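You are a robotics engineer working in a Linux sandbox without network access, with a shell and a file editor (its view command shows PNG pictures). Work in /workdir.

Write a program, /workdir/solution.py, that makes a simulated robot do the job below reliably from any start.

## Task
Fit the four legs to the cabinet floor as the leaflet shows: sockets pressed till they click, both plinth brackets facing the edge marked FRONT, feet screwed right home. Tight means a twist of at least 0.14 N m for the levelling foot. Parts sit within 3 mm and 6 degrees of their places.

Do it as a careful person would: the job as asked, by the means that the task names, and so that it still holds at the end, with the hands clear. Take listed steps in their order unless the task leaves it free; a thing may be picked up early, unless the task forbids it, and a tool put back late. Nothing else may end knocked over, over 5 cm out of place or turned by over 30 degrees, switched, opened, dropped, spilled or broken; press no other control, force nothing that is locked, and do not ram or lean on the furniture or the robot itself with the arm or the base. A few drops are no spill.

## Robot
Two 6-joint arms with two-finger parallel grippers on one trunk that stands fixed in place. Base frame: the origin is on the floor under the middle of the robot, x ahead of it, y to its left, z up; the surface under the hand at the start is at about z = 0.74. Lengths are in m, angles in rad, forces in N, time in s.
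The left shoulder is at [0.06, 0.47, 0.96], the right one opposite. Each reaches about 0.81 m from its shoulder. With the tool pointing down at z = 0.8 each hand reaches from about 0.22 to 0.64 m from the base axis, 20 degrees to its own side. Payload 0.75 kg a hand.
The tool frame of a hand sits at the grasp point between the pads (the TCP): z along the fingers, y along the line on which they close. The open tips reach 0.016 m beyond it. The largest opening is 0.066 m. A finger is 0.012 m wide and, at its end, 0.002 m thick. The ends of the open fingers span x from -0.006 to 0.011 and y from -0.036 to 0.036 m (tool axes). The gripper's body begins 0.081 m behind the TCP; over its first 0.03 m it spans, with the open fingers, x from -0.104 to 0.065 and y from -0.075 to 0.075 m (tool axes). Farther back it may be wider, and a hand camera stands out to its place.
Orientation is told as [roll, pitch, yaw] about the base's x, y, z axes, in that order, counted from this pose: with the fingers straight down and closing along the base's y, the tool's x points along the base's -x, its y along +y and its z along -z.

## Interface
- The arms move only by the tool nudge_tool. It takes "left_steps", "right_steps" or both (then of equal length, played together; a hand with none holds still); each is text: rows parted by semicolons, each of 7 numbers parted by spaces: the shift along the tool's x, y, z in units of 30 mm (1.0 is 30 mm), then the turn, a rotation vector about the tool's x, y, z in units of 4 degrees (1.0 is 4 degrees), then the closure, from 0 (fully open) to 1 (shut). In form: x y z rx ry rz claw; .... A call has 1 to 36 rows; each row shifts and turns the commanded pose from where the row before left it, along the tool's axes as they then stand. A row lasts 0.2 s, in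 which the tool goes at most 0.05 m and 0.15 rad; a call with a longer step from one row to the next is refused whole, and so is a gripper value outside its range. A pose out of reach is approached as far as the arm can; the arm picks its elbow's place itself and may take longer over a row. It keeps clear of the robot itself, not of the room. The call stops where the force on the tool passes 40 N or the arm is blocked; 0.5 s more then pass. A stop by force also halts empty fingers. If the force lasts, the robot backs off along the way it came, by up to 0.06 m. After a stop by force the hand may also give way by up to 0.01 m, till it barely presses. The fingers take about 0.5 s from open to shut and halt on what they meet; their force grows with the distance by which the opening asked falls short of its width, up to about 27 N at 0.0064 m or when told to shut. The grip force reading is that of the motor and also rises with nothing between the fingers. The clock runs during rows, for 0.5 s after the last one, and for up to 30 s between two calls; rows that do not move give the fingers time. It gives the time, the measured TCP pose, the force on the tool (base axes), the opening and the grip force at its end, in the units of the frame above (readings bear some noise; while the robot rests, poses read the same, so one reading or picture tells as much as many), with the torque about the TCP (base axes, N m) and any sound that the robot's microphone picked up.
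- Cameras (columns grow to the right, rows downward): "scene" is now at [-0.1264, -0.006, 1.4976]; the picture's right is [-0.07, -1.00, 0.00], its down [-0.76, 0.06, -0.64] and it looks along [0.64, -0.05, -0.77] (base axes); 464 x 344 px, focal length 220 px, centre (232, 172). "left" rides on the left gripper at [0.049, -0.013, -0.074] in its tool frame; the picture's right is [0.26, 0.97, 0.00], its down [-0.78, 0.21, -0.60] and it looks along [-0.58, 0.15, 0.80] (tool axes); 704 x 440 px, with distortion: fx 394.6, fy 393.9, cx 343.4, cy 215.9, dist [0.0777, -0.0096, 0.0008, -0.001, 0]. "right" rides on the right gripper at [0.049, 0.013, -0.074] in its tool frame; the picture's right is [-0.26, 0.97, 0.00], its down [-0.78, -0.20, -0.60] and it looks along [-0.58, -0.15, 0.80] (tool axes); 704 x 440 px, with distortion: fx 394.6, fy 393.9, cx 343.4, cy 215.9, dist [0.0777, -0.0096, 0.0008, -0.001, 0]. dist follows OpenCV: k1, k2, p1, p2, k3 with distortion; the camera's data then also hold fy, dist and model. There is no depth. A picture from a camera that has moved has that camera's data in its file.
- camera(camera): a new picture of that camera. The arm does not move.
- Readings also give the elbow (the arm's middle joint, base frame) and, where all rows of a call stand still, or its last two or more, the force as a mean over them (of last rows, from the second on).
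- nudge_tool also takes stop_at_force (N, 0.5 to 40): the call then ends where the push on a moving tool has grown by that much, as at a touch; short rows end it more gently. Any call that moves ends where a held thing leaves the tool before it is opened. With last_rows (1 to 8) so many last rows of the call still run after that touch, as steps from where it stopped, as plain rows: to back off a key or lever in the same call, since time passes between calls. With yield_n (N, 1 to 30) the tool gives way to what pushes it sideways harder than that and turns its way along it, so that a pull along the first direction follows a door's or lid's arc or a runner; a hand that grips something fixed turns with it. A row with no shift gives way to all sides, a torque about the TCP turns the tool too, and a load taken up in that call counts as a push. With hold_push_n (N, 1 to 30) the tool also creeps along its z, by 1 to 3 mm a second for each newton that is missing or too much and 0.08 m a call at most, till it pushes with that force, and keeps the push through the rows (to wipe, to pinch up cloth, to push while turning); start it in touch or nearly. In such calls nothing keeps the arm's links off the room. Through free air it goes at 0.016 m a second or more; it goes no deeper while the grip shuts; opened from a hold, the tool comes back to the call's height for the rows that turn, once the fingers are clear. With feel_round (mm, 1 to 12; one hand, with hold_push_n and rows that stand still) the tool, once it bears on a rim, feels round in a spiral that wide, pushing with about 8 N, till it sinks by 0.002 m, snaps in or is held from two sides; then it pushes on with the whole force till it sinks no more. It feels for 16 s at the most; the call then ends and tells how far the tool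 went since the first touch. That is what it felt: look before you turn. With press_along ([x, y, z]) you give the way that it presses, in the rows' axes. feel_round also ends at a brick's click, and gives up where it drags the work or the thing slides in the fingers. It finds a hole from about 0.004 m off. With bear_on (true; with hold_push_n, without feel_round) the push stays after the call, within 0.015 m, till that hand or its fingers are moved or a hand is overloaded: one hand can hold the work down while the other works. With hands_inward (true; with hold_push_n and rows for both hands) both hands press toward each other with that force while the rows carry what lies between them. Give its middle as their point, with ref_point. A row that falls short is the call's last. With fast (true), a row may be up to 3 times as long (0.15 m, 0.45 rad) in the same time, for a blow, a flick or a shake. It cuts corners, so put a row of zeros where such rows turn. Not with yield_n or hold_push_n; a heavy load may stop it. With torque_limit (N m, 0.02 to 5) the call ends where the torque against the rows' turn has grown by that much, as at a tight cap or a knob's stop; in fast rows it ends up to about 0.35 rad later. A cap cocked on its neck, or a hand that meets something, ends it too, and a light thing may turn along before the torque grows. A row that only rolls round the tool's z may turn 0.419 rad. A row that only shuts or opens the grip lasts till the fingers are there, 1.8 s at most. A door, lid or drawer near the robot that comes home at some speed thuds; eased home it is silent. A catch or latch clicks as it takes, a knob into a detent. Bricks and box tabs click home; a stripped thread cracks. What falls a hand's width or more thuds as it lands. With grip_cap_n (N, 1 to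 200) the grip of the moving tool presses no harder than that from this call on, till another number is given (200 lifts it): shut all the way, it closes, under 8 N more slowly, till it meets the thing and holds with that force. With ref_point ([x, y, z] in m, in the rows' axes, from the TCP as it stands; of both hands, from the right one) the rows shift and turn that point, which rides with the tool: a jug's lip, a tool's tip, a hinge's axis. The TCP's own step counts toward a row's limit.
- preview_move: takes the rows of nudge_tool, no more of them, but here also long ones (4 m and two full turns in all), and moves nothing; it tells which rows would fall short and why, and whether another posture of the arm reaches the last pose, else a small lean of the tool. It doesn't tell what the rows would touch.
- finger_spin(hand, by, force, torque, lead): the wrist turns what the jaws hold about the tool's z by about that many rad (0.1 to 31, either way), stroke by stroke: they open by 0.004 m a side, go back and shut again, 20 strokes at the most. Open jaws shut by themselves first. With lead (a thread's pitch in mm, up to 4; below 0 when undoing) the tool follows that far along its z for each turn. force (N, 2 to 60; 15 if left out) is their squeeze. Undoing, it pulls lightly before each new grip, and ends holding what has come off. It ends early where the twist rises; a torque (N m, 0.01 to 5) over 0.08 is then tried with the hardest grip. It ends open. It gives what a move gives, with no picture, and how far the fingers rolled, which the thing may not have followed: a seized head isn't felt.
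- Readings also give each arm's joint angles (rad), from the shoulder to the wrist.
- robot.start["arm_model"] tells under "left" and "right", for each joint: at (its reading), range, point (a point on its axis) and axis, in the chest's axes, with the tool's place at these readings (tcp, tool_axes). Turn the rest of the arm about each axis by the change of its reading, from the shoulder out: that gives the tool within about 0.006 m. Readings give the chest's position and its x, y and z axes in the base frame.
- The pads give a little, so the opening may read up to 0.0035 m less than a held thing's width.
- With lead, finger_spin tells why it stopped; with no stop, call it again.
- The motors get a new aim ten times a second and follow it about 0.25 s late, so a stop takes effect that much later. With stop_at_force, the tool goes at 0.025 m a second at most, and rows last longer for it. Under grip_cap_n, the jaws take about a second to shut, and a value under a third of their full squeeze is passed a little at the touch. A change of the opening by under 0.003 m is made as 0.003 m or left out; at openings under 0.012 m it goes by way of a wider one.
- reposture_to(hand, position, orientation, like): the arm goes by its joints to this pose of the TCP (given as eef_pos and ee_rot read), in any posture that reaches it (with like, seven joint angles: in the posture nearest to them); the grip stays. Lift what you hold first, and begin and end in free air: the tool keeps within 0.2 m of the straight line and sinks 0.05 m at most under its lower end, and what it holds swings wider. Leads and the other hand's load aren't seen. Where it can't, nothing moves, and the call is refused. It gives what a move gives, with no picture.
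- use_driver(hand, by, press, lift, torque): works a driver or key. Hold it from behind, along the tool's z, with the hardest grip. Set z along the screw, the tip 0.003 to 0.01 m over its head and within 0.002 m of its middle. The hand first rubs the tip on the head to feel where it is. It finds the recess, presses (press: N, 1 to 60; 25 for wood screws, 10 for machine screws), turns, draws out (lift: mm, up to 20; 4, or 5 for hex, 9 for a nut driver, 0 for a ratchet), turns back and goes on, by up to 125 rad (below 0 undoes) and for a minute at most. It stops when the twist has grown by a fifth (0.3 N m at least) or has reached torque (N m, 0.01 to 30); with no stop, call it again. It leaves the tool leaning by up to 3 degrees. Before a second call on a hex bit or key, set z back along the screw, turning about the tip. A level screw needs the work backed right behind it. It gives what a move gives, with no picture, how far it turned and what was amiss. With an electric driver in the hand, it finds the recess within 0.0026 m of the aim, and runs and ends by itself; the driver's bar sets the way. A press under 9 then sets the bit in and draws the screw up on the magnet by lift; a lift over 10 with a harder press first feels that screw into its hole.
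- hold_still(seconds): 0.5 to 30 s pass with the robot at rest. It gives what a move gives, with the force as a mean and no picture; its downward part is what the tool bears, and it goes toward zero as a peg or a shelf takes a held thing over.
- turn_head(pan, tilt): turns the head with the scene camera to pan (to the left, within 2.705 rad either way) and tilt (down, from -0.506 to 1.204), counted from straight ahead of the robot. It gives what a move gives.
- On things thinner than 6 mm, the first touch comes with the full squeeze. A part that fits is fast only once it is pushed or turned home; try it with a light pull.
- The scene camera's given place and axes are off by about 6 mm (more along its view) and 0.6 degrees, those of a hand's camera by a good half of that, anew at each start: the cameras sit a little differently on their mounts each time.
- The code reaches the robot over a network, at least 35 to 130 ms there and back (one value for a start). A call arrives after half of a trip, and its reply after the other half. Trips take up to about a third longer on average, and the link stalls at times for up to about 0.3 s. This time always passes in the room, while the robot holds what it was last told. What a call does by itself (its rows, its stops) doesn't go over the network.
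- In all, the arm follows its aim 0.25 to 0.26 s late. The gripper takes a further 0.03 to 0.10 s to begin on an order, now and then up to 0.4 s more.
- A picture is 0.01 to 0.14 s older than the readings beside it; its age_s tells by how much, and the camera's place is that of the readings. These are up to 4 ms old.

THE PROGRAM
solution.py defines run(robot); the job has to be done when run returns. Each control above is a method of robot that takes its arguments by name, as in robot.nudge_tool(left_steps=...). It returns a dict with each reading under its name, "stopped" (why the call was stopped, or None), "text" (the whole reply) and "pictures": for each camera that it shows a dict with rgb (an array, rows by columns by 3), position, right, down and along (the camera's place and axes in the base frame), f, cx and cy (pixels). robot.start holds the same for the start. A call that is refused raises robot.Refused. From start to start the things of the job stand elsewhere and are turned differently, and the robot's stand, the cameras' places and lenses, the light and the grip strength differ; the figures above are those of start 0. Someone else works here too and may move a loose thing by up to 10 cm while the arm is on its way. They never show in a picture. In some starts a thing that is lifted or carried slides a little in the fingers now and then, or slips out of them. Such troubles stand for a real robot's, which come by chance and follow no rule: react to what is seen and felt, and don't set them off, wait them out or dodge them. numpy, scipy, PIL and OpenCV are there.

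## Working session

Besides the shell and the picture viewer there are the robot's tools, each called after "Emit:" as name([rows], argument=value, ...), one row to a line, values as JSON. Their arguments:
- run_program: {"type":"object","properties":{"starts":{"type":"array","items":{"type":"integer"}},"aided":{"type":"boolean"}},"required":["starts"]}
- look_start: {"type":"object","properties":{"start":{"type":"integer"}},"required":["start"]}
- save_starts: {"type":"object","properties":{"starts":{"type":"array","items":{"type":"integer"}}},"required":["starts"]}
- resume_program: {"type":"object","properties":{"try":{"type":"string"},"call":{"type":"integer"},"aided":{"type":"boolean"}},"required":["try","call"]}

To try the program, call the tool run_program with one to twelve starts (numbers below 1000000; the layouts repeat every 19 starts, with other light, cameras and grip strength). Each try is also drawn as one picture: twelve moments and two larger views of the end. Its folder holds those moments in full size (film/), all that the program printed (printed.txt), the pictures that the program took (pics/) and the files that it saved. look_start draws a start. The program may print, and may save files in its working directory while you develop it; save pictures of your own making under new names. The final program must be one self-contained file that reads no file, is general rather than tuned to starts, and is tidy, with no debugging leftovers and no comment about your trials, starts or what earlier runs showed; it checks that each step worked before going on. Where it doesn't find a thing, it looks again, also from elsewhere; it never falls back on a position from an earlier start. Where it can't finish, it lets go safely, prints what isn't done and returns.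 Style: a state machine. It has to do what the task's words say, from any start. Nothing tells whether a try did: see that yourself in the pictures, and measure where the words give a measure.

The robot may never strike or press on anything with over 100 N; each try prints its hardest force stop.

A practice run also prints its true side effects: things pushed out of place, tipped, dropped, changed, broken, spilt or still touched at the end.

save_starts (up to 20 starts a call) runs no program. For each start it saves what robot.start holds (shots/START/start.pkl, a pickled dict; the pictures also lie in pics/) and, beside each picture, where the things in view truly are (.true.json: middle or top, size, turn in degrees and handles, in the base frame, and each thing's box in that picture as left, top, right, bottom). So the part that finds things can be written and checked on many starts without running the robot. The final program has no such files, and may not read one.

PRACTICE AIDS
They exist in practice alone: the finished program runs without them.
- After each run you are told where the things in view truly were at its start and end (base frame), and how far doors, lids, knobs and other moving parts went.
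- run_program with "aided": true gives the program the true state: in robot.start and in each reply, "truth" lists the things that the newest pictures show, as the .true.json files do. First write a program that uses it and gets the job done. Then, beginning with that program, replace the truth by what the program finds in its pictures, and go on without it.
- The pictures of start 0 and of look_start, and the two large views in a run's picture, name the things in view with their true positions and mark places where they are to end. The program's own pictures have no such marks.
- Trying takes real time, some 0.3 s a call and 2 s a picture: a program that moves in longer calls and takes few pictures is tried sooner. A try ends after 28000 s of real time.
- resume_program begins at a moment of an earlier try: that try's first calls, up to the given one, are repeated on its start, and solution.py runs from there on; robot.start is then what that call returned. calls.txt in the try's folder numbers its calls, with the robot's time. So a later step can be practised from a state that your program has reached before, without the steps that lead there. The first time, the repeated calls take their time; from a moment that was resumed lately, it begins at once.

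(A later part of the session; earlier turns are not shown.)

```bash
cd /workdir; cat src/45_survey.py src/50_kinds.py src/55_planner.py src/60_bench.py
```

```text
# ----------------------------------------------------------------------------
# Calibration of both arms on the cabinet floor, whose place is tracked with them
# ----------------------------------------------------------------------------

class Survey:
    """Least squares over the sightings of the floor. The unknowns are the errors of
    both arms, then the floor's x, y, z and yaw."""

    def __init__(self, arms, floor):
        self.arms = arms
        self.state = np.r_[np.zeros(2 * len(ERROR_SIGMA)), floor[:3, 3], yaw_of(floor)]
        self.covariance = np.diag(np.r_[ERROR_SIGMA, ERROR_SIGMA, 0, 0, 0.01, 0] ** 2)
        self.loosen(15, 3)

    @property
    def floor(self):
        return upright(*self.state[-4:])

    def loosen(self, shift, turn, expected=None):
        """Allows for the floor having moved by about so many mm and degrees, from the expected pose if one is given."""
        if expected is not None:
            self.state[[-4, -3, -1]] = *expected[:2, 3], yaw_of(expected)
        self.covariance[[-4, -3, -1], [-4, -3, -1]] += np.square([shift / 1e3, shift / 1e3, turn * DEG])
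        self.prior, self.stiffness, self.sightings = self.state.copy(), np.linalg.inv(self.covariance), []

    def slopes(self, arm, angles):
        """The floor's expected pose in the camera's frame, and its twist for each unknown."""
        tool, rates = arm.error_slopes(angles)
        floor, own = self.floor, self.arms.index(arm) * len(ERROR_SIGMA) + np.arange(len(ERROR_SIGMA))
        table = np.zeros((6, len(self.state)))
        table[:3, own] = -rates[:3] - np.cross(rates[3:].T, floor[:3, 3] - tool[:3, 3]).T
        table[3:, own] = -rates[3:]
        table[[0, 1, 2, 5], [-4, -3, -2, -1]] = 1
        return inverse(tool @ arm.mount) @ floor, np.kron(np.eye(2), floor[:3, :3].T) @ table

    def sight(self, arm, picture):
        """Looks for the floor in the arm's newest picture and learns from it."""
        pose, table = self.slopes(arm, arm.angles)
        doubt = table @ self.covariance @ table.T
        unsure = np.trace(doubt[:3, :3]) > 1e-4
        fit = locate(picture, FLOOR, pose, 2 * doubt + doubt_of(spread(1, 1, 0.3, 0.3)), 8000 if unsure else 500)
        log("sight", arm.side, round(fit.match, 2), int(fit.support), f6(gap(inverse(pose) @ inverse(arm.mount), inverse(fit.pose) @ inverse(arm.mount))))  #dbg
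        shot(picture, "floor", [(FLOOR, fit.pose)])  #dbg
        if fit.match < (0.6 if unsure else 0.75) or fit.support < 35:
            return False
        at_tool = transport(inverse(fit.pose) @ inverse(arm.mount))
        noise = at_tool @ np.diag(spread(0.5, 0.5, 0.12, 0.12) ** 2) @ at_tool.T
        weight = np.linalg.inv(np.linalg.inv(fit.information + np.eye(6)) + noise)
        self.sightings.append((arm, arm.angles, fit.pose, weight))
        for robust in (False, False, True):
            self.update(robust)
        picture.pose = arm.pose @ arm.mount
        return True

    def update(self, robust):
        normal, pull = self.stiffness.copy(), self.stiffness @ (self.prior - self.state)
        for arm, angles, seen, weight in self.sightings:
            pose, table = self.slopes(arm, angles)
            miss = gap(pose, seen)
            trust = 1 / (1 + miss @ weight @ miss / 15) if robust else 1.0
            normal += trust * table.T @ weight @ table
            pull += trust * table.T @ weight @ miss
        self.covariance = np.linalg.inv(normal)
        self.state = self.state + self.covariance @ pull
        self.arms[0].errors, self.arms[1].errors = self.state[:-4].reshape(2, -1)
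# ----------------------------------------------------------------------------
# The kinds of part, and the ways to hold them
# ----------------------------------------------------------------------------

PAD = np.array([0.0033, 0, 0.008])
FINGERTIP = np.array([-0.0014, 0, 0.016])
THREAD_PITCH, THREAD_LENGTH = 0.003, 0.0117


class Kind:
    """seat is how high the part's frame stands over the floor once it is put in, lead how
    far it slides to get there, and pushes are the forces that are tried on it in turn.
    It is held at grip_height, from the given turns, and tilted by at most fit_tilt when put in."""

    def __init__(self, name, shape, legs, symmetry, seat, lead, pushes, width, grip_height, turns, fit_tilt,
                 yaw_doubt=0, racked=None):
        self.name, self.shape, self.legs, self.symmetry = name, shape, legs, symmetry
        self.seat, self.lead, self.pushes = seat, lead, pushes
        self.width, self.fit_tilt, self.yaw_doubt, self.racked = width, fit_tilt * DEG, yaw_doubt * DEG, racked
        self.corners = np.vstack(shape.corners)
        self.bulk = Shape(shape.colour)
        self.bulk.hull(self.corners)
        self.centre = np.array([0, 0, grip_height])
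        self.round = symmetry > 2
        tilts = np.array([0, 8, 15, 22, 29, 36, 43, 50]) * DEG
        self.grips = np.array([tool_at(self.centre, turn * DEG, tilt) @ frame(-PAD) for turn in turns for tilt in tilts])
        self.awkward = np.repeat(list(turns.values()), len(tilts))
        self.rests = [self.resting(np.eye(4))]

    def resting(self, pose):
        """The pose lifted or lowered till the part touches the level z = 0."""
        return raised(pose, -moved(pose, self.corners)[:, 2].min())

    def misfit(self, grips):
        """What it costs to put the part in with these grips."""
        tilt = np.arccos(np.clip(-grips[..., 2, 2], -1, 1))
        firm = grips[..., 2, :] @ (*PAD, 1) < self.corners[:, 2].max() + 0.002
        return np.where(firm & (tilt < self.fit_tilt), 2 * (tilt / self.fit_tilt) ** 2, np.inf)


LEGS = [(-1, 1), (-1, -1), (1, 1), (1, -1)]
FRONT_LEGS = LEGS[:2]
ALL_ROUND = dict.fromkeys(range(0, 360, 15), 0.0)
SOCKET = Kind("socket", socket_shape(), LEGS, symmetry=2, seat=0.0, lead=PEG_LENGTH, pushes=(12, 22, 30, 35, 45),
              width=0.040, grip_height=0.021, turns={0: 0.0, 180: 0.0, 90: 0.2, 270: 0.2}, fit_tilt=18, yaw_doubt=1.5)
TUBE = Kind("tube", tube_shape(), LEGS, symmetry=4, seat=SOCKET_TOP, lead=TENON_LENGTH, pushes=(12, 22, 30),
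            width=0.032, grip_height=0.040, turns=ALL_ROUND, fit_tilt=18, yaw_doubt=7, racked=0.030)
BRACKET = Kind("bracket", bracket_shape(), FRONT_LEGS, symmetry=1, seat=SOCKET_TOP + FLANGE_TOP,
               lead=TUBE_TOP - FLANGE_TOP, pushes=(3, 10), width=0.042, grip_height=0.011,
               turns={side + off: (off / 25) ** 2 for side in (0, 180) for off in range(-33, 34, 11)}, fit_tilt=26)
FOOT = Kind("foot", foot_shape(), LEGS, symmetry=12, seat=SOCKET_TOP + TUBE_TOP + THREAD_LENGTH,
            lead=STEM_LENGTH - THREAD_LENGTH, pushes=(2, 6), width=0.052, grip_height=0.008, turns=ALL_ROUND,
            fit_tilt=26, racked=0.034)
KINDS = [SOCKET, TUBE, BRACKET, FOOT]


def on_leg(leg, height, yaw=0.0):
    """A pose on a leg's axis, in the floor's frame."""
    return upright(leg[0] * LEG_X, leg[1] * LEG_Y, height, yaw)


class Part:
    """A part on the bench. merit tells how well it was seen; once it is fitted it has a
    leg and a place in the floor's frame, and stands proud of that until it is fast."""

    def __init__(self, kind, pose, racked=False, merit=0.0):
        self.kind, self.pose, self.racked, self.merit = kind, pose, racked, merit
        self.leg = self.place = None
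        self.proud, self.fast = 0.0, False

    @property
    def middle(self):
        return moved(self.pose, self.kind.centre)
# ----------------------------------------------------------------------------
# Choosing grips and ways that the arms can reach without touching anything
# ----------------------------------------------------------------------------

def hand_points():
    """Points on the open hand, with some room to spare round all but the fingertips."""
    points = []
    for share in (0, 0.15, 0.35, 0.6, 1.0):
        xs = np.array([-0.0014, 0.0035, 0.0083]) + share * np.array([-0.021, 0, 0.013])
        ys = FULL_OPENING / 2 + np.array([0, 0.002]) + share * np.array([0.005, 0.024])
        points += [(x, w * y, 0.016 - 0.051 * share) for x in xs for y in ys for w in (1, -1)]
    points += [(x, y, -0.075) for x in np.linspace(-0.108, 0.069, 7) for y in np.linspace(-0.08, 0.08, 6)]
    points += [(x, y, -0.111) for x in (-0.11, 0.071) for y in np.linspace(-0.08, 0.08, 6)]
    points += [(x, y, z) for x, z in ((0.035, -0.056), (0.072, -0.066)) for y in (-0.035, 0, 0.035)]
    points += [(x, y, z) for z in (-0.16, -0.22) for x, y in ring_points(0.06, np.arange(8) * np.pi / 4)]
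    return np.array(points)


HAND = hand_points()


class Terrain:
    """The height of everything on the table, on a grid, with each thing widened by a margin."""
    CELL, CORNER, SIZE = 0.004, np.array([0.0, -0.8]), np.array([280, 400])
    DECK_EDGE, DECK_TOP = 0.175, 0.84

    def __init__(self, table, things, margin):
        heights = np.full(self.SIZE, table, np.float32)
        heights[:round(self.DECK_EDGE / self.CELL)] = self.DECK_TOP
        solids = [moved(pose, corners) for shape, pose in things for corners in shape.corners]
        for corners in sorted(solids, key=lambda corners: corners[:, 2].max()):
            outline = cv2.convexHull(np.ascontiguousarray(self.cells(corners)[:, ::-1]))
            cv2.fillConvexPoly(heights, outline, max(corners[:, 2].max(), table))
        width = 2 * round(margin / self.CELL) + 1
        self.heights = cv2.dilate(heights, cv2.getStructuringElement(cv2.MORPH_ELLIPSE, (width, width)))

    def cells(self, points):
        return np.clip(np.rint((points[..., :2] - self.CORNER) / self.CELL), 0, self.SIZE - 1).astype(np.int32)

    def clearance(self, poses, points):
        """For each pose, how high the lowest of its points stands over what is under it."""
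        placed = points @ poses[..., :3, :3].swapaxes(-1, -2) + poses[..., None, :3, 3]
        cells = self.cells(placed)
        return (placed[..., 2] - self.heights[cells[..., 0], cells[..., 1]]).min(-1)


def effort(arm, tools, terrain):
    """What it costs the arm to work with its tool at each of these poses; endless where it cannot."""
    wrist = arm.wrist(tools)
    stretch = np.linalg.norm(wrist + 0.015 * UP, axis=-1) / arm.span
    outward = unit(wrist * (1, 1, 0))
    rise, fold = np.arcsin(unit(wrist)[..., 2]), np.arccos(np.minimum(stretch, 1))
    slope, shoulder_room = rise - fold, rise + fold - arm.lowest_rise
    under = outward * np.sin(slope)[..., None] - UP * np.cos(slope)[..., None]
    across = np.cross(UP, outward)
    bend, sway = np.sum(tools[..., :3, 2] * under, -1), np.sum(tools[..., :3, 2] * across, -1)
    roll = np.arctan2(-np.sum(tools[..., :3, 1] * outward, -1), np.sum(tools[..., :3, 1] * across, -1))
    lean = np.arccos(np.clip(-tools[..., 2, 2], -1, 1))
    cost = (np.maximum(stretch - 0.88, 0) / 0.06) ** 2 + (lean / (20 * DEG)) ** 2 + 0.5 * (roll / (90 * DEG)) ** 2
    cost += (np.maximum(0.5 - bend, 0) / 0.2) ** 2 + (np.maximum(0.11 - shoulder_room, 0) / 0.03) ** 2
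    fine = (stretch < 0.972) & (stretch > 0.35) & (shoulder_room > 0) & (bend > 0.12 + 0.2 * np.abs(sway)) & (np.abs(roll) < 125 * DEG)
    fine[fine] = terrain.clearance(tools[fine], HAND) > 0
    return np.where(fine, cost, np.inf)


class Routes:
    """The cheapest ways for a part into one of the open seats, if need be by way of
    setting it down on the floor and taking it anew, with another grip or hand."""
    STOPS = [(-0.10, 0), (-0.10, 0.035), (-0.10, -0.035), (-0.065, 0), (-0.03, 0)]
    REGRASP = 4.0

    def __init__(self, arms, terrain, kind, floor, legs):
        self.kind, self.terrain, self.floor = kind, terrain, floor
        turns = np.arange(kind.symmetry) * 2 * np.pi / kind.symmetry
        self.legs = [leg for leg in legs for _ in turns]
        homes = [floor @ on_leg(leg, kind.seat, turn) for leg in legs for turn in turns]
        stops = np.array([floor @ upright(x, y, 0, yaw * DEG) @ rest for rest in kind.rests
                          for x, y in self.STOPS for yaw in range(0, 360, 15)])
        self.places = np.concatenate([homes, stops[terrain.clearance(stops, kind.corners) > -0.001]])
        self.home = np.arange(len(self.places)) < len(homes)
        self.to_go = np.where(self.home, 0.0, np.inf)
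        efforts = {arm: effort(arm, self.places[:, None] @ kind.grips, terrain) for arm in arms}
        for _ in range(1 + len(kind.rests)):
            ahead = self.to_go[:, None] + np.where(self.home[:, None], kind.misfit(kind.grips), 0)
            self.onward = {arm: (efforts[arm] + ahead).min(0) + kind.awkward for arm in arms}
            taken = np.min([(efforts[arm] + self.onward[arm]).min(1) for arm in arms], 0)
            self.to_go = np.where(self.home, 0.0, taken + self.REGRASP)

    def take(self, pose, terrain):
        """The cost, arm and grip of the best way to take the part from where it lies."""
        costs = {arm: effort(arm, pose @ self.kind.grips, terrain) + onward for arm, onward in self.onward.items()}
        arm = min(costs, key=lambda arm: costs[arm].min())
        return costs[arm].min(), arm, self.kind.grips[costs[arm].argmin()]

    def put(self, arm, grip):
        """For the part as it is held: the cost of its best place, that place on the floor, and its leg if it is a seat."""
        costs = effort(arm, self.places @ grip, self.terrain) + np.where(self.home, self.kind.misfit(grip), self.to_go)
        best = costs.argmin()
        return costs[best], inverse(self.floor) @ self.places[best], self.legs[best] if self.home[best] else None


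def way_over(arm, target, terrain, points, lowest):
    """Poses that lead up, across and down to the target with the points of the tool clear of everything."""
    start, turning = arm.pose, arm.posture(target) - arm.angles
    count = int(max(apart(start, target) / 0.038, np.linalg.norm(turning[3:]) / 0.2)) + 1
    path = np.array([frame(start[:3, 3] + share * (target[:3, 3] - start[:3, 3]),
                           arm.true_chain(arm.angles + share * turning)[0][:3, :3]) for share in np.linspace(0, 1, count + 1)])
    height = max((path[:, 2, 3] - terrain.clearance(path, points)).max() + 0.018, lowest)
    path = [arm.within_reach(raised(pose, max(height - pose[2, 3], 0))) for pose in path]
    return path[:1] + path + path[-1:] + [target]
# ----------------------------------------------------------------------------
# What is known of the bench
# ----------------------------------------------------------------------------

TABLE_HEIGHT = 0.74


def find_in_scene(picture, shape, rest, spots, yaws, least):
    """The level pose at which a large shape best fits the head camera's picture, or None."""
    doubt = doubt_of(spread(10, 6, 1, 3))
    fits = [locate(picture, shape, inverse(picture.pose) @ pose, doubt, 300, 1)
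            for pose in detect(picture, shape, rest, spots, yaws * DEG, 0.05, 4)]
    best = max(fits, key=lambda fit: fit.support, default=None)
    log("scene", [round(fit.match, 2) for fit in fits], best and xyz(picture.pose @ best.pose))  #dbg
    return levelled(picture.pose @ best.pose, rest[2, 3]) if best and best.match > least else None


def find_floor(picture):
    top = TABLE_HEIGHT + FLOOR_THICK
    labels = picture.spots(picture.shows("blue"), top, 0.012)
    return find_in_scene(picture, FLOOR, frame((-np.mean(LABEL_X), 0, top)), labels, np.arange(-90, 90, 5), 0.5)


def find_leaflet(picture):
    spots = np.mgrid[0.55:0.92:0.015, -0.3:0.3:0.015].reshape(2, -1).T
    return find_in_scene(picture, LEAFLET, frame((0, 0, TABLE_HEIGHT)), spots, np.arange(-24, 25, 4), 0.6)


def find_table_edge(picture, floor):
    """How far ahead the table begins: where the picture darkens most, all the way across, before the floor."""
    xs = np.arange(0.18, floor[0, 3] - FLOOR_HALF[0], 0.002)
    points = np.stack(np.meshgrid(xs, np.arange(-0.5, 0.5, 0.01), TABLE_HEIGHT), -1)[:, :, 0]
    shades = cv2.remap(picture.channel("black")[0], np.float32(picture.project(points)), None, cv2.INTER_LINEAR)
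    return xs[2 + np.median(shades[:, 4:] - shades[:, :-4], 0).argmax()]


class Bench:
    """The floor, the parts that are not in a hand, and what else stands on the table."""

    def __init__(self, survey, leaflet, edge):
        self.survey, self.edge = survey, edge
        self.fixtures = [] if leaflet is None else [(LEAFLET, leaflet)]
        self.known, self.pockets = [], []

    @property
    def floor(self):
        return self.survey.floor

    @property
    def table(self):
        return self.floor[2, 3] - FLOOR_THICK

    @property
    def parts(self):
        return [self.placed(part) for part in self.known]

    def placed(self, part):
        """The part, with its pose brought up to date if it rides on the floor."""
        if part.leg:
            part.pose = self.floor @ raised(part.place, part.proud)
        return part

    def fit_in(self, part, leg, yaw=0.0):
        """Notes that a part has been put into its seat; a foot has its thread still to go."""
        part.leg, part.racked, part.proud = leg, False, THREAD_LENGTH * (part.kind is FOOT)
        part.place = on_leg(leg, part.kind.seat - part.proud, yaw)
        self.known.append(self.placed(part))

    def loose(self, kind=None):
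        return [part for part in self.parts if not part.leg and kind in (None, part.kind)]

    def fitted(self, kind, leg):
        return next((part for part in self.parts if part.kind is kind and part.leg == leg), None)

    def missing(self):
        return [kind for kind in KINDS if sum(part.kind is kind for part in self.known) < len(kind.legs)]

    def forget(self, point, radius):
        """Drops what was known of the loose things round a point."""
        self.known = [part for part in self.parts if part.leg or np.linalg.norm((part.middle - point)[:2]) > radius]

    def pocket(self, part):
        return POCKET, levelled(part.pose, self.table)

    def terrain(self, margin=0.006, without=(), floor=True):
        parts = [part for part in self.parts if floor or not part.leg]
        things = [(part.kind.shape, part.pose) for part in parts if part not in without]
        things += [self.pocket(part) for part in parts if part.racked] + self.pockets + self.fixtures
        return Terrain(self.table, things + [(FLOOR, self.floor)] * floor, margin)

    def on_floor(self, spots):
        return np.all(np.abs(moved(inverse(self.floor), np.c_[spots, np.zeros(len(spots))])[:, :2]) < FLOOR_HALF, 1)

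    def screened(self, picture, target=None):
        """The picture with screens for the parts that may hide the target, or the floor."""
        view, screened = inverse(picture.pose), copy.copy(picture)
        near = [part for part in self.parts if part is not target
                and np.linalg.norm(part.middle - (target.middle if target else self.floor[:3, 3])) < (0.12 if target else 0.35)]
        screened.screens = picture.screens + [(part.kind.bulk, view @ part.pose, 0.0 if target else 0.002) for part in near]
        if target and target.racked:
            screened.screens.append((POCKET, view @ self.pocket(target)[1], 0.0))
        return screened

    def sight_floor(self, arm, picture):
        found = self.survey.sight(arm, self.screened(picture))
        picture.pose = arm.pose @ arm.mount
        return found

    def blur(self, picture, point):
        """How poorly a picture would tell where a point of the floor lies, in mm."""
        pose = inverse(picture.pose) @ self.floor
        outline = Outline(self.screened(picture), FLOOR, pose)
        slopes = (pose_slopes(picture, pose, outline.points, outline.normals)[1] @ transport(frame(point)))[:, [0, 1, 5]]
        doubt = np.linalg.inv(slopes.T @ slopes / 36 ** 2 + 1e3 * np.eye(3))
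        return 1e3 * np.sqrt(np.diag(doubt) @ (1, 1, 0.05 ** 2)) + max(70 - len(slopes), 0) / 2

    def examine(self, picture, part, shift, turn, height=0.7, count=1500):
        """Fits a part near where it is expected, within about so many mm and degrees."""
        level = transport(frame(rotation=part.pose[:3, :3].T))
        upright_round = part.kind.round and lean_of(part.pose) < 10 * DEG
        turn = 0.1 if upright_round and (part.kind is FOOT or part.racked or part.leg) else turn
        doubt = level @ doubt_of(spread(shift, height, 0.4, turn)) @ level.T
        fit = locate(self.screened(picture, part), part.kind.shape, inverse(picture.pose) @ part.pose, doubt, count, 1 + (count > 500))
        fit.seen = picture.pose @ fit.pose
        return fit

    def confirm(self, picture, part, shift=8, turn=6, count=1500):
        """Looks for a loose part where it is expected, and corrects its place."""
        fit = self.examine(picture, part, shift, turn, count=count)
        log("confirm", part.kind.name, round(fit.match, 2), int(fit.support), f6(gap(part.pose, fit.seen)))  #dbg
        if count > 500: shot(picture, part.kind.name, [(part.kind.shape, fit.pose)])  #dbg
        if fit.match < 0.55 or fit.support < 50:
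            return False
        part.pose = slid(part.pose, fit.seen)
        return True

    def square_rack(self, parts):
        """The tubes' square ends are hidden in the rack, but they are turned like its rows."""
        ways = [complex(*(a.pose - b.pose)[:2, 3]) for a in parts for b in parts if a is not b and a.kind is b.kind]
        if ways:
            yaw = np.angle(sum(way ** 4 / abs(way) ** 2 for way in ways)) / 4
            for part in self.loose():
                if part.racked:
                    turn = wrap(yaw - yaw_of(part.pose), np.pi / 2)
                    part.pose = part.pose @ upright(yaw=turn)
            log("rack yaw", round(yaw / DEG, 1), len(ways))  #dbg

    def candidates(self, picture, kind, toppled):
        """Parts of a kind that may be in the picture, in the rack or resting on the table or the floor."""
        mask = picture.shows(kind.shape.colour)
        rests = [(rest, level) for rest in (kind.rests if toppled else kind.rests[:1]) for level in (0, FLOOR_THICK)]
        if kind.racked:
            rests = [(frame((0, 0, kind.racked)), None)] + rests * toppled
        for rest, level in rests:
            rest = raised(rest, self.table + (level or 0))
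            middle = moved(rest, kind.centre)
            spots = picture.spots(mask, middle[2], 0.004, 0.55)
            spots = spots[self.on_floor(spots) == bool(level)]
            turns = kind.symmetry if abs(rest[2, 2]) > 0.99 else 1
            yaws = [0.0] if kind.round and turns > 1 else np.arange(0, 360 / turns, 10) * DEG
            for pose in detect(picture, kind.shape, shifted(rest, middle * (-1, -1, 0)), spots, yaws, 0.025, len(kind.legs) + 2):
                yield Part(kind, pose, level is None)

    def take_stock(self, picture, toppled=False):
        """Adds the parts that the picture shows, where no better seen one is known."""
        for kind in self.missing():
            for part in self.candidates(picture, kind, toppled):
                rivals = [other for other in self.parts if np.linalg.norm((other.middle - part.middle)[:2]) < 0.035]
                if any(other.leg or other.merit > 0.8 for other in rivals):
                    continue
                known, self.known = self.known, [other for other in self.known if other not in rivals]
                fit = self.examine(picture, part, 3, 6, count=150)
                part.pose, part.merit = slid(part.pose, fit.seen), fit.match * min(fit.support / 100, 1)
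                found = fit.match > 0.68 and part.merit > max([0.55] + [other.merit for other in rivals])
                self.known = self.known + [part] if found else known
                if found: log("stock", kind.name, part.racked, round(fit.match, 2), int(fit.support), xyz(part.pose))  #dbg
        self.square_rack([part for part in self.loose() if part.racked])
        shot(picture, "stock", [(part.kind.shape, inverse(picture.pose) @ part.pose) for part in self.parts])  #dbg
        keep("stock", (plain(picture), self.floor, picture.screens[0][1]))  #dbg

    def work_place(self, arms):
        """Where the floor has to lie for all legs to be in easy reach and over the table, without being drawn into anything."""
        floor, terrain = self.floor, self.terrain(margin=0.008, floor=False)
        rim = raised(np.eye(4), 0.002 - FLOOR_THICK)
        rim = moved(rim, np.vstack(FLOOR.points[:4]))
        options = np.mgrid[0.38:0.47:0.01, -0.08:0.081:0.01, -15:16:3].reshape(3, -1).T
        places = np.array([upright(x, y, floor[2, 3], yaw * DEG) for x, y, yaw in options])
        stretch = np.max([np.min([np.linalg.norm(arm.wrist(places @ on_leg(leg, FOOT.seat + 0.02) @ tool_at((0, 0, 0))), axis=1)
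                                  / arm.span for arm in arms], 0) for leg in LEGS], 0)
        blocked = sum(terrain.clearance(floor + share * (places - floor), rim) < 0 for share in np.linspace(0.2, 1, 5))
        way = np.linalg.norm((places - floor)[:, :2, 3], axis=1) + 0.1 * np.abs(options[:, 2] * DEG - yaw_of(floor))
        overhang = self.edge - np.min([(places @ on_leg(leg, 0))[:, 0, 3] for leg in FRONT_LEGS], 0)
        best = np.argmin(100 * np.maximum(stretch - 0.935, 0) + 3 * blocked + 10 * way + 60 * np.maximum(overhang, 0))
        log("work place", options[best], round(stretch[best], 3), blocked[best], round(overhang[best], 3))  #dbg
        return places[best]
```

```bash
cd /workdir; sed -n 1,320p src/70_job.py
```

```text
# ----------------------------------------------------------------------------
# The job, as a state machine: each state is a method that returns the next one
# ----------------------------------------------------------------------------

# Hand poses for the left arm, mirrored for the right: x, y, z, yaw, tilt.
FLOOR_VIEWS = [(-0.20, 0.11, 0.20, -10, 0), (-0.15, 0.10, 0.13, -35, 0), (-0.12, 0.13, 0.10, -10, 18),
               (-0.15, 0.04, 0.10, 25, 0), (-0.05, 0.14, 0.12, -65, 10)]
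STOCK_VIEWS = [(0.27, 0.21, 0.96, 0, 0), (0.27, 0.36, 0.96, 0, 0), (0.45, 0.35, 0.96, 0, 0), (0.45, 0.21, 0.96, 0, 0)]
PARKED = (0.28, 0.36, 0.98, 0, 0)
# The search for a seat: radius in mm, share of the doubt in the part's yaw, push in N.
CIRCLES = [(2, 0, 4), (3.5, 0, 5), (3.5, 0, 7), (5, 0.5, 7), (5, -0.5, 7), (6.5, 1, 7), (6.5, -1, 7)]
EMPTY_HEIGHT = 0.865
STROKE, LIGHT_SQUEEZE, TIGHT = 4.1, 8, 0.25
MOST_SETBACKS = 30


def view_for(arm, view, origin=(0, 0, 0)):
    x, y, z, yaw, tilt = view
    return arm.within_reach(tool_at(np.add(origin, (x, arm.sign * y, z)), arm.sign * yaw * DEG, tilt * DEG), 0.95)


def view_of(arm, spot, yaw):
    """A pose from which the hand's camera has a spot of the table in the middle of its picture."""
    view = tool_at((0, 0, 0.95), yaw - arm.sign * 15 * DEG)
    middle = arm.sited(arm.lens, view).on_plane(arm.lens.centre, TABLE_HEIGHT)[0]
    view = shifted(view, (*(spot[:2] - middle[:2]), 0))
    return arm.within_reach(shifted(view, (max(0.19 - view[0, 3], 0), 0, 0)), 0.95)


class Dropped(Exception):
    """The part has left the fingers."""


class Stuck(Exception):
    """The job cannot go on."""


class Job:
    """arm is the arm at work and part what it works on. While that is held, grip is the tool's
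    pose in the part's frame, place its goal on the floor, and leg that goal's leg, if it is a seat."""

    def __init__(self, robot):
        self.robot = robot
        self.arms = [Arm(robot, "left"), Arm(robot, "right")]
        self.bench = self.origin = None
        self.arm = self.part = self.grip = self.place = self.leg = None
        self.holding = self.drawn = False
        self.trouble, self.last_held = [], None
        self.setbacks = 0

    def run(self):
        state = self.survey
        state = getattr(self, "first", state)  #dbg
        try:
            while state:
                log("== STATE", state.__name__, self.part and self.part.kind.name, self.arm and self.arm.side, self.leg)  #dbg
                if getattr(self.robot, "truth", None): log("truth", [(t["name"][-6:], *t["centre"], t["yaw"] + 90, t["tilt"]) for t in self.robot.truth if self.part and self.part.kind.name in t["name"]])  #dbg
                self.checkpoint(state)  #dbg
                try:
                    state = state()
                except Dropped:
                    state = self.recover
        except (Stuck, self.robot.Refused) as reason:
            print("Stopping:", reason)
            log(traceback.format_exc())  #dbg
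        self.withdraw()
        self.report()

    def checkpoint(self, state):  #dbg
        robot, self.robot = self.robot, None  #dbg
        for arm in self.arms: arm.robot = None  #dbg
        if state.__name__ in ("choose", "recover"): keep("job", (state.__name__, snapshot(self)))  #dbg
        self.robot = robot  #dbg
        for arm in self.arms: arm.robot = robot  #dbg

    def setback(self, what):
        print("Setback:", what)
        log("SETBACK", what)  #dbg
        self.setbacks += 1
        if self.setbacks > MOST_SETBACKS:
            raise Stuck("too many setbacks")

    # States

    def survey(self):
        """Finds the floor with the head camera, then calibrates each arm on it."""
        for arm in self.arms:
            arm.move(view_for(arm, PARKED))
        picture, floor = self.overview()
        self.bench = Bench(Survey(self.arms, floor), find_leaflet(picture), find_table_edge(picture, floor))
        for arm in self.arms:
            mounted, seen = False, 0
            for view in FLOOR_VIEWS:
                arm.move(view_for(arm, view, self.bench.floor[:3, 3]))
                mounted = mounted or arm.find_mount()
                seen += self.bench.sight_floor(arm, arm.look())
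            self.park(arm)
            if not mounted or seen < len(FLOOR_VIEWS) - 1:
                self.setback("the %s hand's camera did not find the floor or its fingers" % arm.side)
                return self.survey
        self.origin = self.bench.floor
        return self.take_stock

    def take_stock(self):
        """Finds the parts where they are laid out."""
        for arm in self.arms:
            for view in STOCK_VIEWS:
                if self.bench.missing():
                    self.travel(arm, view_for(arm, view))
                    self.bench.take_stock(arm.look())
        return self.search if self.bench.missing() else self.choose

    def search(self):
        """Looks for missing parts however they lie: first where the trouble was, then all over the table."""
        bench = self.bench
        for kind in bench.missing():
            for leg in self.open_legs(kind):
                part = Part(kind, bench.floor @ on_leg(leg, kind.seat))
                if any(np.linalg.norm((part.middle - spot)[:2]) < 0.05 for spot in self.trouble):
                    bench.fit_in(part, leg)
                    if self.side_view(part) is None:
                        bench.known.remove(part)
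        spots = np.mgrid[bench.edge + 0.05:0.82:0.14, -0.56:0.57:0.14].reshape(2, -1).T
        spots = sorted(spots, key=lambda spot: min((np.linalg.norm(spot - near[:2]) for near in self.trouble), default=0))
        for spot, yaw in [(spot, yaw) for yaw in (0, 40, -40) for spot in self.trouble] + [(spot, 0) for spot in spots]:
            if not bench.missing():
                return self.choose
            arm = self.arms[int(spot[1] < 0)]
            self.travel(arm, view_of(arm, spot, yaw * DEG))
            bench.take_stock(arm.look(), toppled=True)
        if bench.missing():
            raise Stuck("not found: " + ", ".join(kind.name for kind in bench.missing()))
        return self.choose

    def choose(self):
        """Takes the steps in the leaflet's order, each with the part, hand and grip that come easiest."""
        bench = self.bench
        self.part = next((part for part in bench.parts if part.leg and not part.fast), None)
        if self.part:
            return self.screw_in if self.part.kind is FOOT else self.press_home
        if not self.drawn and all(bench.fitted(SOCKET, leg) for leg in FRONT_LEGS):
            return self.draw_floor
        kind = next((kind for kind in KINDS if self.open_legs(kind)), None)
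        if kind is None:
            return self.return_floor
        if not bench.loose(kind):
            return self.search
        routes = self.routes(kind, [part for part in bench.loose(kind) if bench.on_floor([part.middle[:2]])[0]])
        ways = [(*routes.take(part.pose, bench.terrain(without=[part])), part) for part in bench.loose(kind)]
        cost, self.arm, self.grip, self.part = min(ways, key=lambda way: way[0] + 15 * apart(way[3].pose, bench.floor))
        log("chosen", kind.name, self.arm.side, round(cost, 1), xyz(self.part.pose), "tilt", round(np.arccos(-self.grip[2, 2]) / DEG))  #dbg
        if cost == np.inf:
            raise Stuck("no way to take a " + kind.name)
        return self.pick

    def pick(self):
        """Finds the part again from just above it, takes it and lifts it clear."""
        arm, part, bench = self.arm, self.part, self.bench
        for _ in range(3):
            expected = part.pose
            self.travel(arm, self.viewpoint(part, self.grip))
            picture = arm.look()
            if not bench.confirm(picture, part):
                return self.lose(part, "a %s is not where it was" % part.kind.name)
            if apart(expected, part.pose) < 0.01:
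                break
        if part.racked:
            others = [other for other in bench.loose() if other.racked and other is not part and apart(other.pose, part.pose) < 0.2]
            bench.square_rack([part] + [other for other in others if bench.confirm(picture, other, count=400)])
        if effort(arm, part.pose @ self.grip[None], bench.terrain(without=[part]))[0] == np.inf:
            self.setback("a %s needs another grip" % part.kind.name)
            return self.choose
        if not self.close_on(arm, part, self.grip):
            return self.lose(part, "the fingers did not get hold of a " + part.kind.name)
        self.grip = nudged(self.grip, gap(part.pose @ self.grip, arm.pose) * (1, 0, 1, 0, 1, 0))
        bench.known.remove(part)
        bench.pockets += [bench.pocket(part)] if part.racked else []
        self.holding, self.place, self.last_held = True, None, part.middle
        arm.move(raised(arm.pose, 0.012 + part.racked * STEM_LENGTH), speed=0.06)
        self.check_hold()
        self.measure_grip(arm.look())
        return self.carry

    def carry(self):
        """Brings the part over its next place, and from there measures both it and the floor."""
        arm, kind, bench = self.arm, self.part.kind, self.bench
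        for _ in range(5):
            if self.place is None or not self.feasible():
                cost, self.place, self.leg = self.routes(kind).put(arm, self.grip)
                log("place", round(cost, 1), self.leg, xyz(self.place))  #dbg
                if cost == np.inf:
                    self.setback("a %s cannot be put anywhere as it is held" % kind.name)
                    self.place, self.leg = inverse(bench.floor) @ self.part.pose, None
                    return self.set_down
            self.travel(arm, self.lookout(self.above_place(), self.place))
            picture, floor = arm.look(), bench.floor
            self.measure_grip(picture)
            if self.track_floor(arm, self.past_part(picture)) and apart(floor, bench.floor) < 0.01 and self.feasible():
                self.travel(arm, self.above_place())
                return self.insert if self.leg else self.set_down
        raise Stuck("the place for a %s could not be measured" % kind.name)

    def set_down(self):
        """Stands the part down, for the other hand or for another grip."""
        arm, part = self.arm, self.part
        target = self.bench.floor @ self.place @ self.grip
        if apart(arm.pose, target) > 0.04:
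            self.travel(arm, raised(target, 0.02 + part.racked * STEM_LENGTH))
        arm.line_up(target, inverse(self.grip)[:3, 3], (0.010, 0.006, 0.003, 0.003), 0.0025)
        self.check_hold()
        arm.press(raised(target, -0.004))
        log("down", f6(gap(self.bench.floor @ self.place, arm.pose @ inverse(self.grip))), arm.force)  #dbg
        pose = slid(self.bench.floor @ self.place, arm.pose @ inverse(self.grip))
        self.bench.known.append(Part(part.kind, pose, part.racked and pose[2, 3] < part.pose[2, 3] + 0.004, 1.0))
        self.let_go(arm)
        return self.choose

    def insert(self):
        """Works the part into its seat and presses it home."""
        arm, part, kind = self.arm, self.part, self.part.kind
        seat, clicks = self.bench.floor @ self.place, arm.clicks
        if not self.seek(raised(seat, kind.lead)):
            self.setback("a %s did not enter its seat" % kind.name)
            arm.follow(raised(seat, kind.lead + 0.02) @ self.grip, speed=0.05)
            return self.carry
        target = slid(seat, arm.pose @ inverse(self.grip)) @ self.grip
        arm.follow(target, speed=0.04)
        home = self.bear_down(kind, target, clicks)
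        self.bench.fit_in(part, self.leg, yaw_of(self.place))
        self.let_go(arm)
        part.fast = home and kind is not FOOT
        return self.screw_in if kind is FOOT else self.inspect

    def inspect(self):
        """Looks whether the part that was worked on is all the way down in its seat."""
        part = self.part
        if self.side_view(part) is None:
            return self.lose(part, "a %s is not in its seat" % part.kind.name)
        part.fast = part.fast and part.proud < 0.003
        if not part.fast:
            self.setback("a %s is not right home" % part.kind.name)
        return self.choose

    def press_home(self):
        """Takes a part that is not yet home anew, and presses it again."""
        part = self.part
        if self.take_hold(part):
            part.fast = self.bear_down(part.kind, self.bench.floor @ part.place @ self.grip, self.arm.clicks)
            part.proud = 0.0
            self.let_go(self.arm)
        return self.inspect

    def draw_floor(self):
        """Draws the floor nearer by its front sockets, with both hands."""
        bench = self.bench
        for arm, leg in zip(self.arms, FRONT_LEGS):
            if not self.take_hold(bench.fitted(SOCKET, leg), arm):
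                raise Stuck("a front socket could not be taken hold of")
        floor, goal = bench.floor, bench.work_place(self.arms)
        holds = {arm: inverse(floor) @ arm.pose for arm in self.arms}
        count = int((apart(floor, goal) + 0.2 * abs(yaw_of(goal) - yaw_of(floor))) / 0.007) + 2
        for arm in self.arms:
            arm.anchor()
        move_together({arm: [raised(blend(floor, goal, (k + 1) / count) @ hold, -0.002) for k in range(count)]
                       for arm, hold in holds.items()})
        reached = blend(*(arm.pose @ inverse(hold) for arm, hold in holds.items()), 0.5)
        log("drawn", xyz(goal), xyz(reached))  #dbg
        bench.survey.loosen(5, 2, reached)
        for arm in self.arms:
            self.let_go(arm)
        self.drawn = apart(reached, goal) < 0.015
        if not self.drawn:
            self.setback("the floor did not come along")
        return self.choose

    def screw_in(self):
        """Runs a foot down nearly all of its thread, in long strokes with a light grip."""
        foot = self.part
        if not self.take_hold(foot, squeeze=LIGHT_SQUEEZE):
            return self.inspect
        arm, start = self.arm, self.grip @ upright(yaw=-STROKE / 2)
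        room = STROKE / 2
        while True:
            turn = np.clip((foot.proud - 0.001) / THREAD_PITCH * 2 * np.pi, 0, room)
            free = arm.roll(turn, torque_limit=0.15)
            foot.proud -= turn * THREAD_PITCH / (2 * np.pi)
            log("stroke", round(turn, 2), free, f6(gap(self.bench.placed(foot).pose @ start, arm.pose)))  #dbg
            arm.grip(FULL_OPENING)
            if not free or foot.proud < 0.0012:
                return self.tighten
            arm.centre_on(self.bench.placed(foot).pose @ start)
            arm.grip(0, LIGHT_SQUEEZE)
            room = STROKE

    def tighten(self):
        """Turns the foot on, with the hand centred anew each time, till it has twice withstood the torque."""
        foot, arm, stops = self.part, self.arm, 0
        for _ in range(8):
            arm.centre_on(raised(self.bench.floor @ foot.place @ self.grip, 0.002))
            reply = arm.read(self.robot.finger_spin(hand=arm.side, by=2, force=15, torque=TIGHT, lead=1e3 * THREAD_PITCH))
            log("spun", f6(gap(self.bench.floor @ foot.place @ self.grip, arm.pose)))  #dbg
            arm.grip(FULL_OPENING)
            stops = stops + 1 if "twist" in (reply["stopped"] or "") else 0
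            if stops == 2:
                break
        foot.fast, foot.proud = stops == 2, 0.0
        self.let_go(arm)
        return self.inspect

    def return_floor(self):
        """Pushes the floor back to where it lay, with two fingertips on its front edge."""
        arm, bench = self.arms[int(self.origin[1, 3] < 0)], self.bench
        self.travel(arm, view_for(arm, FLOOR_VIEWS[0], bench.floor[:3, 3]))
        self.track_floor(arm, arm.look())
        floor = bench.floor
        way = moved(inverse(floor), self.origin[:3, 3])
        if way[0] > 0.04:
            way[0] -= 0.015
            way[1] = np.clip(way[1], -0.15 * way[0], 0.15 * way[0])
```

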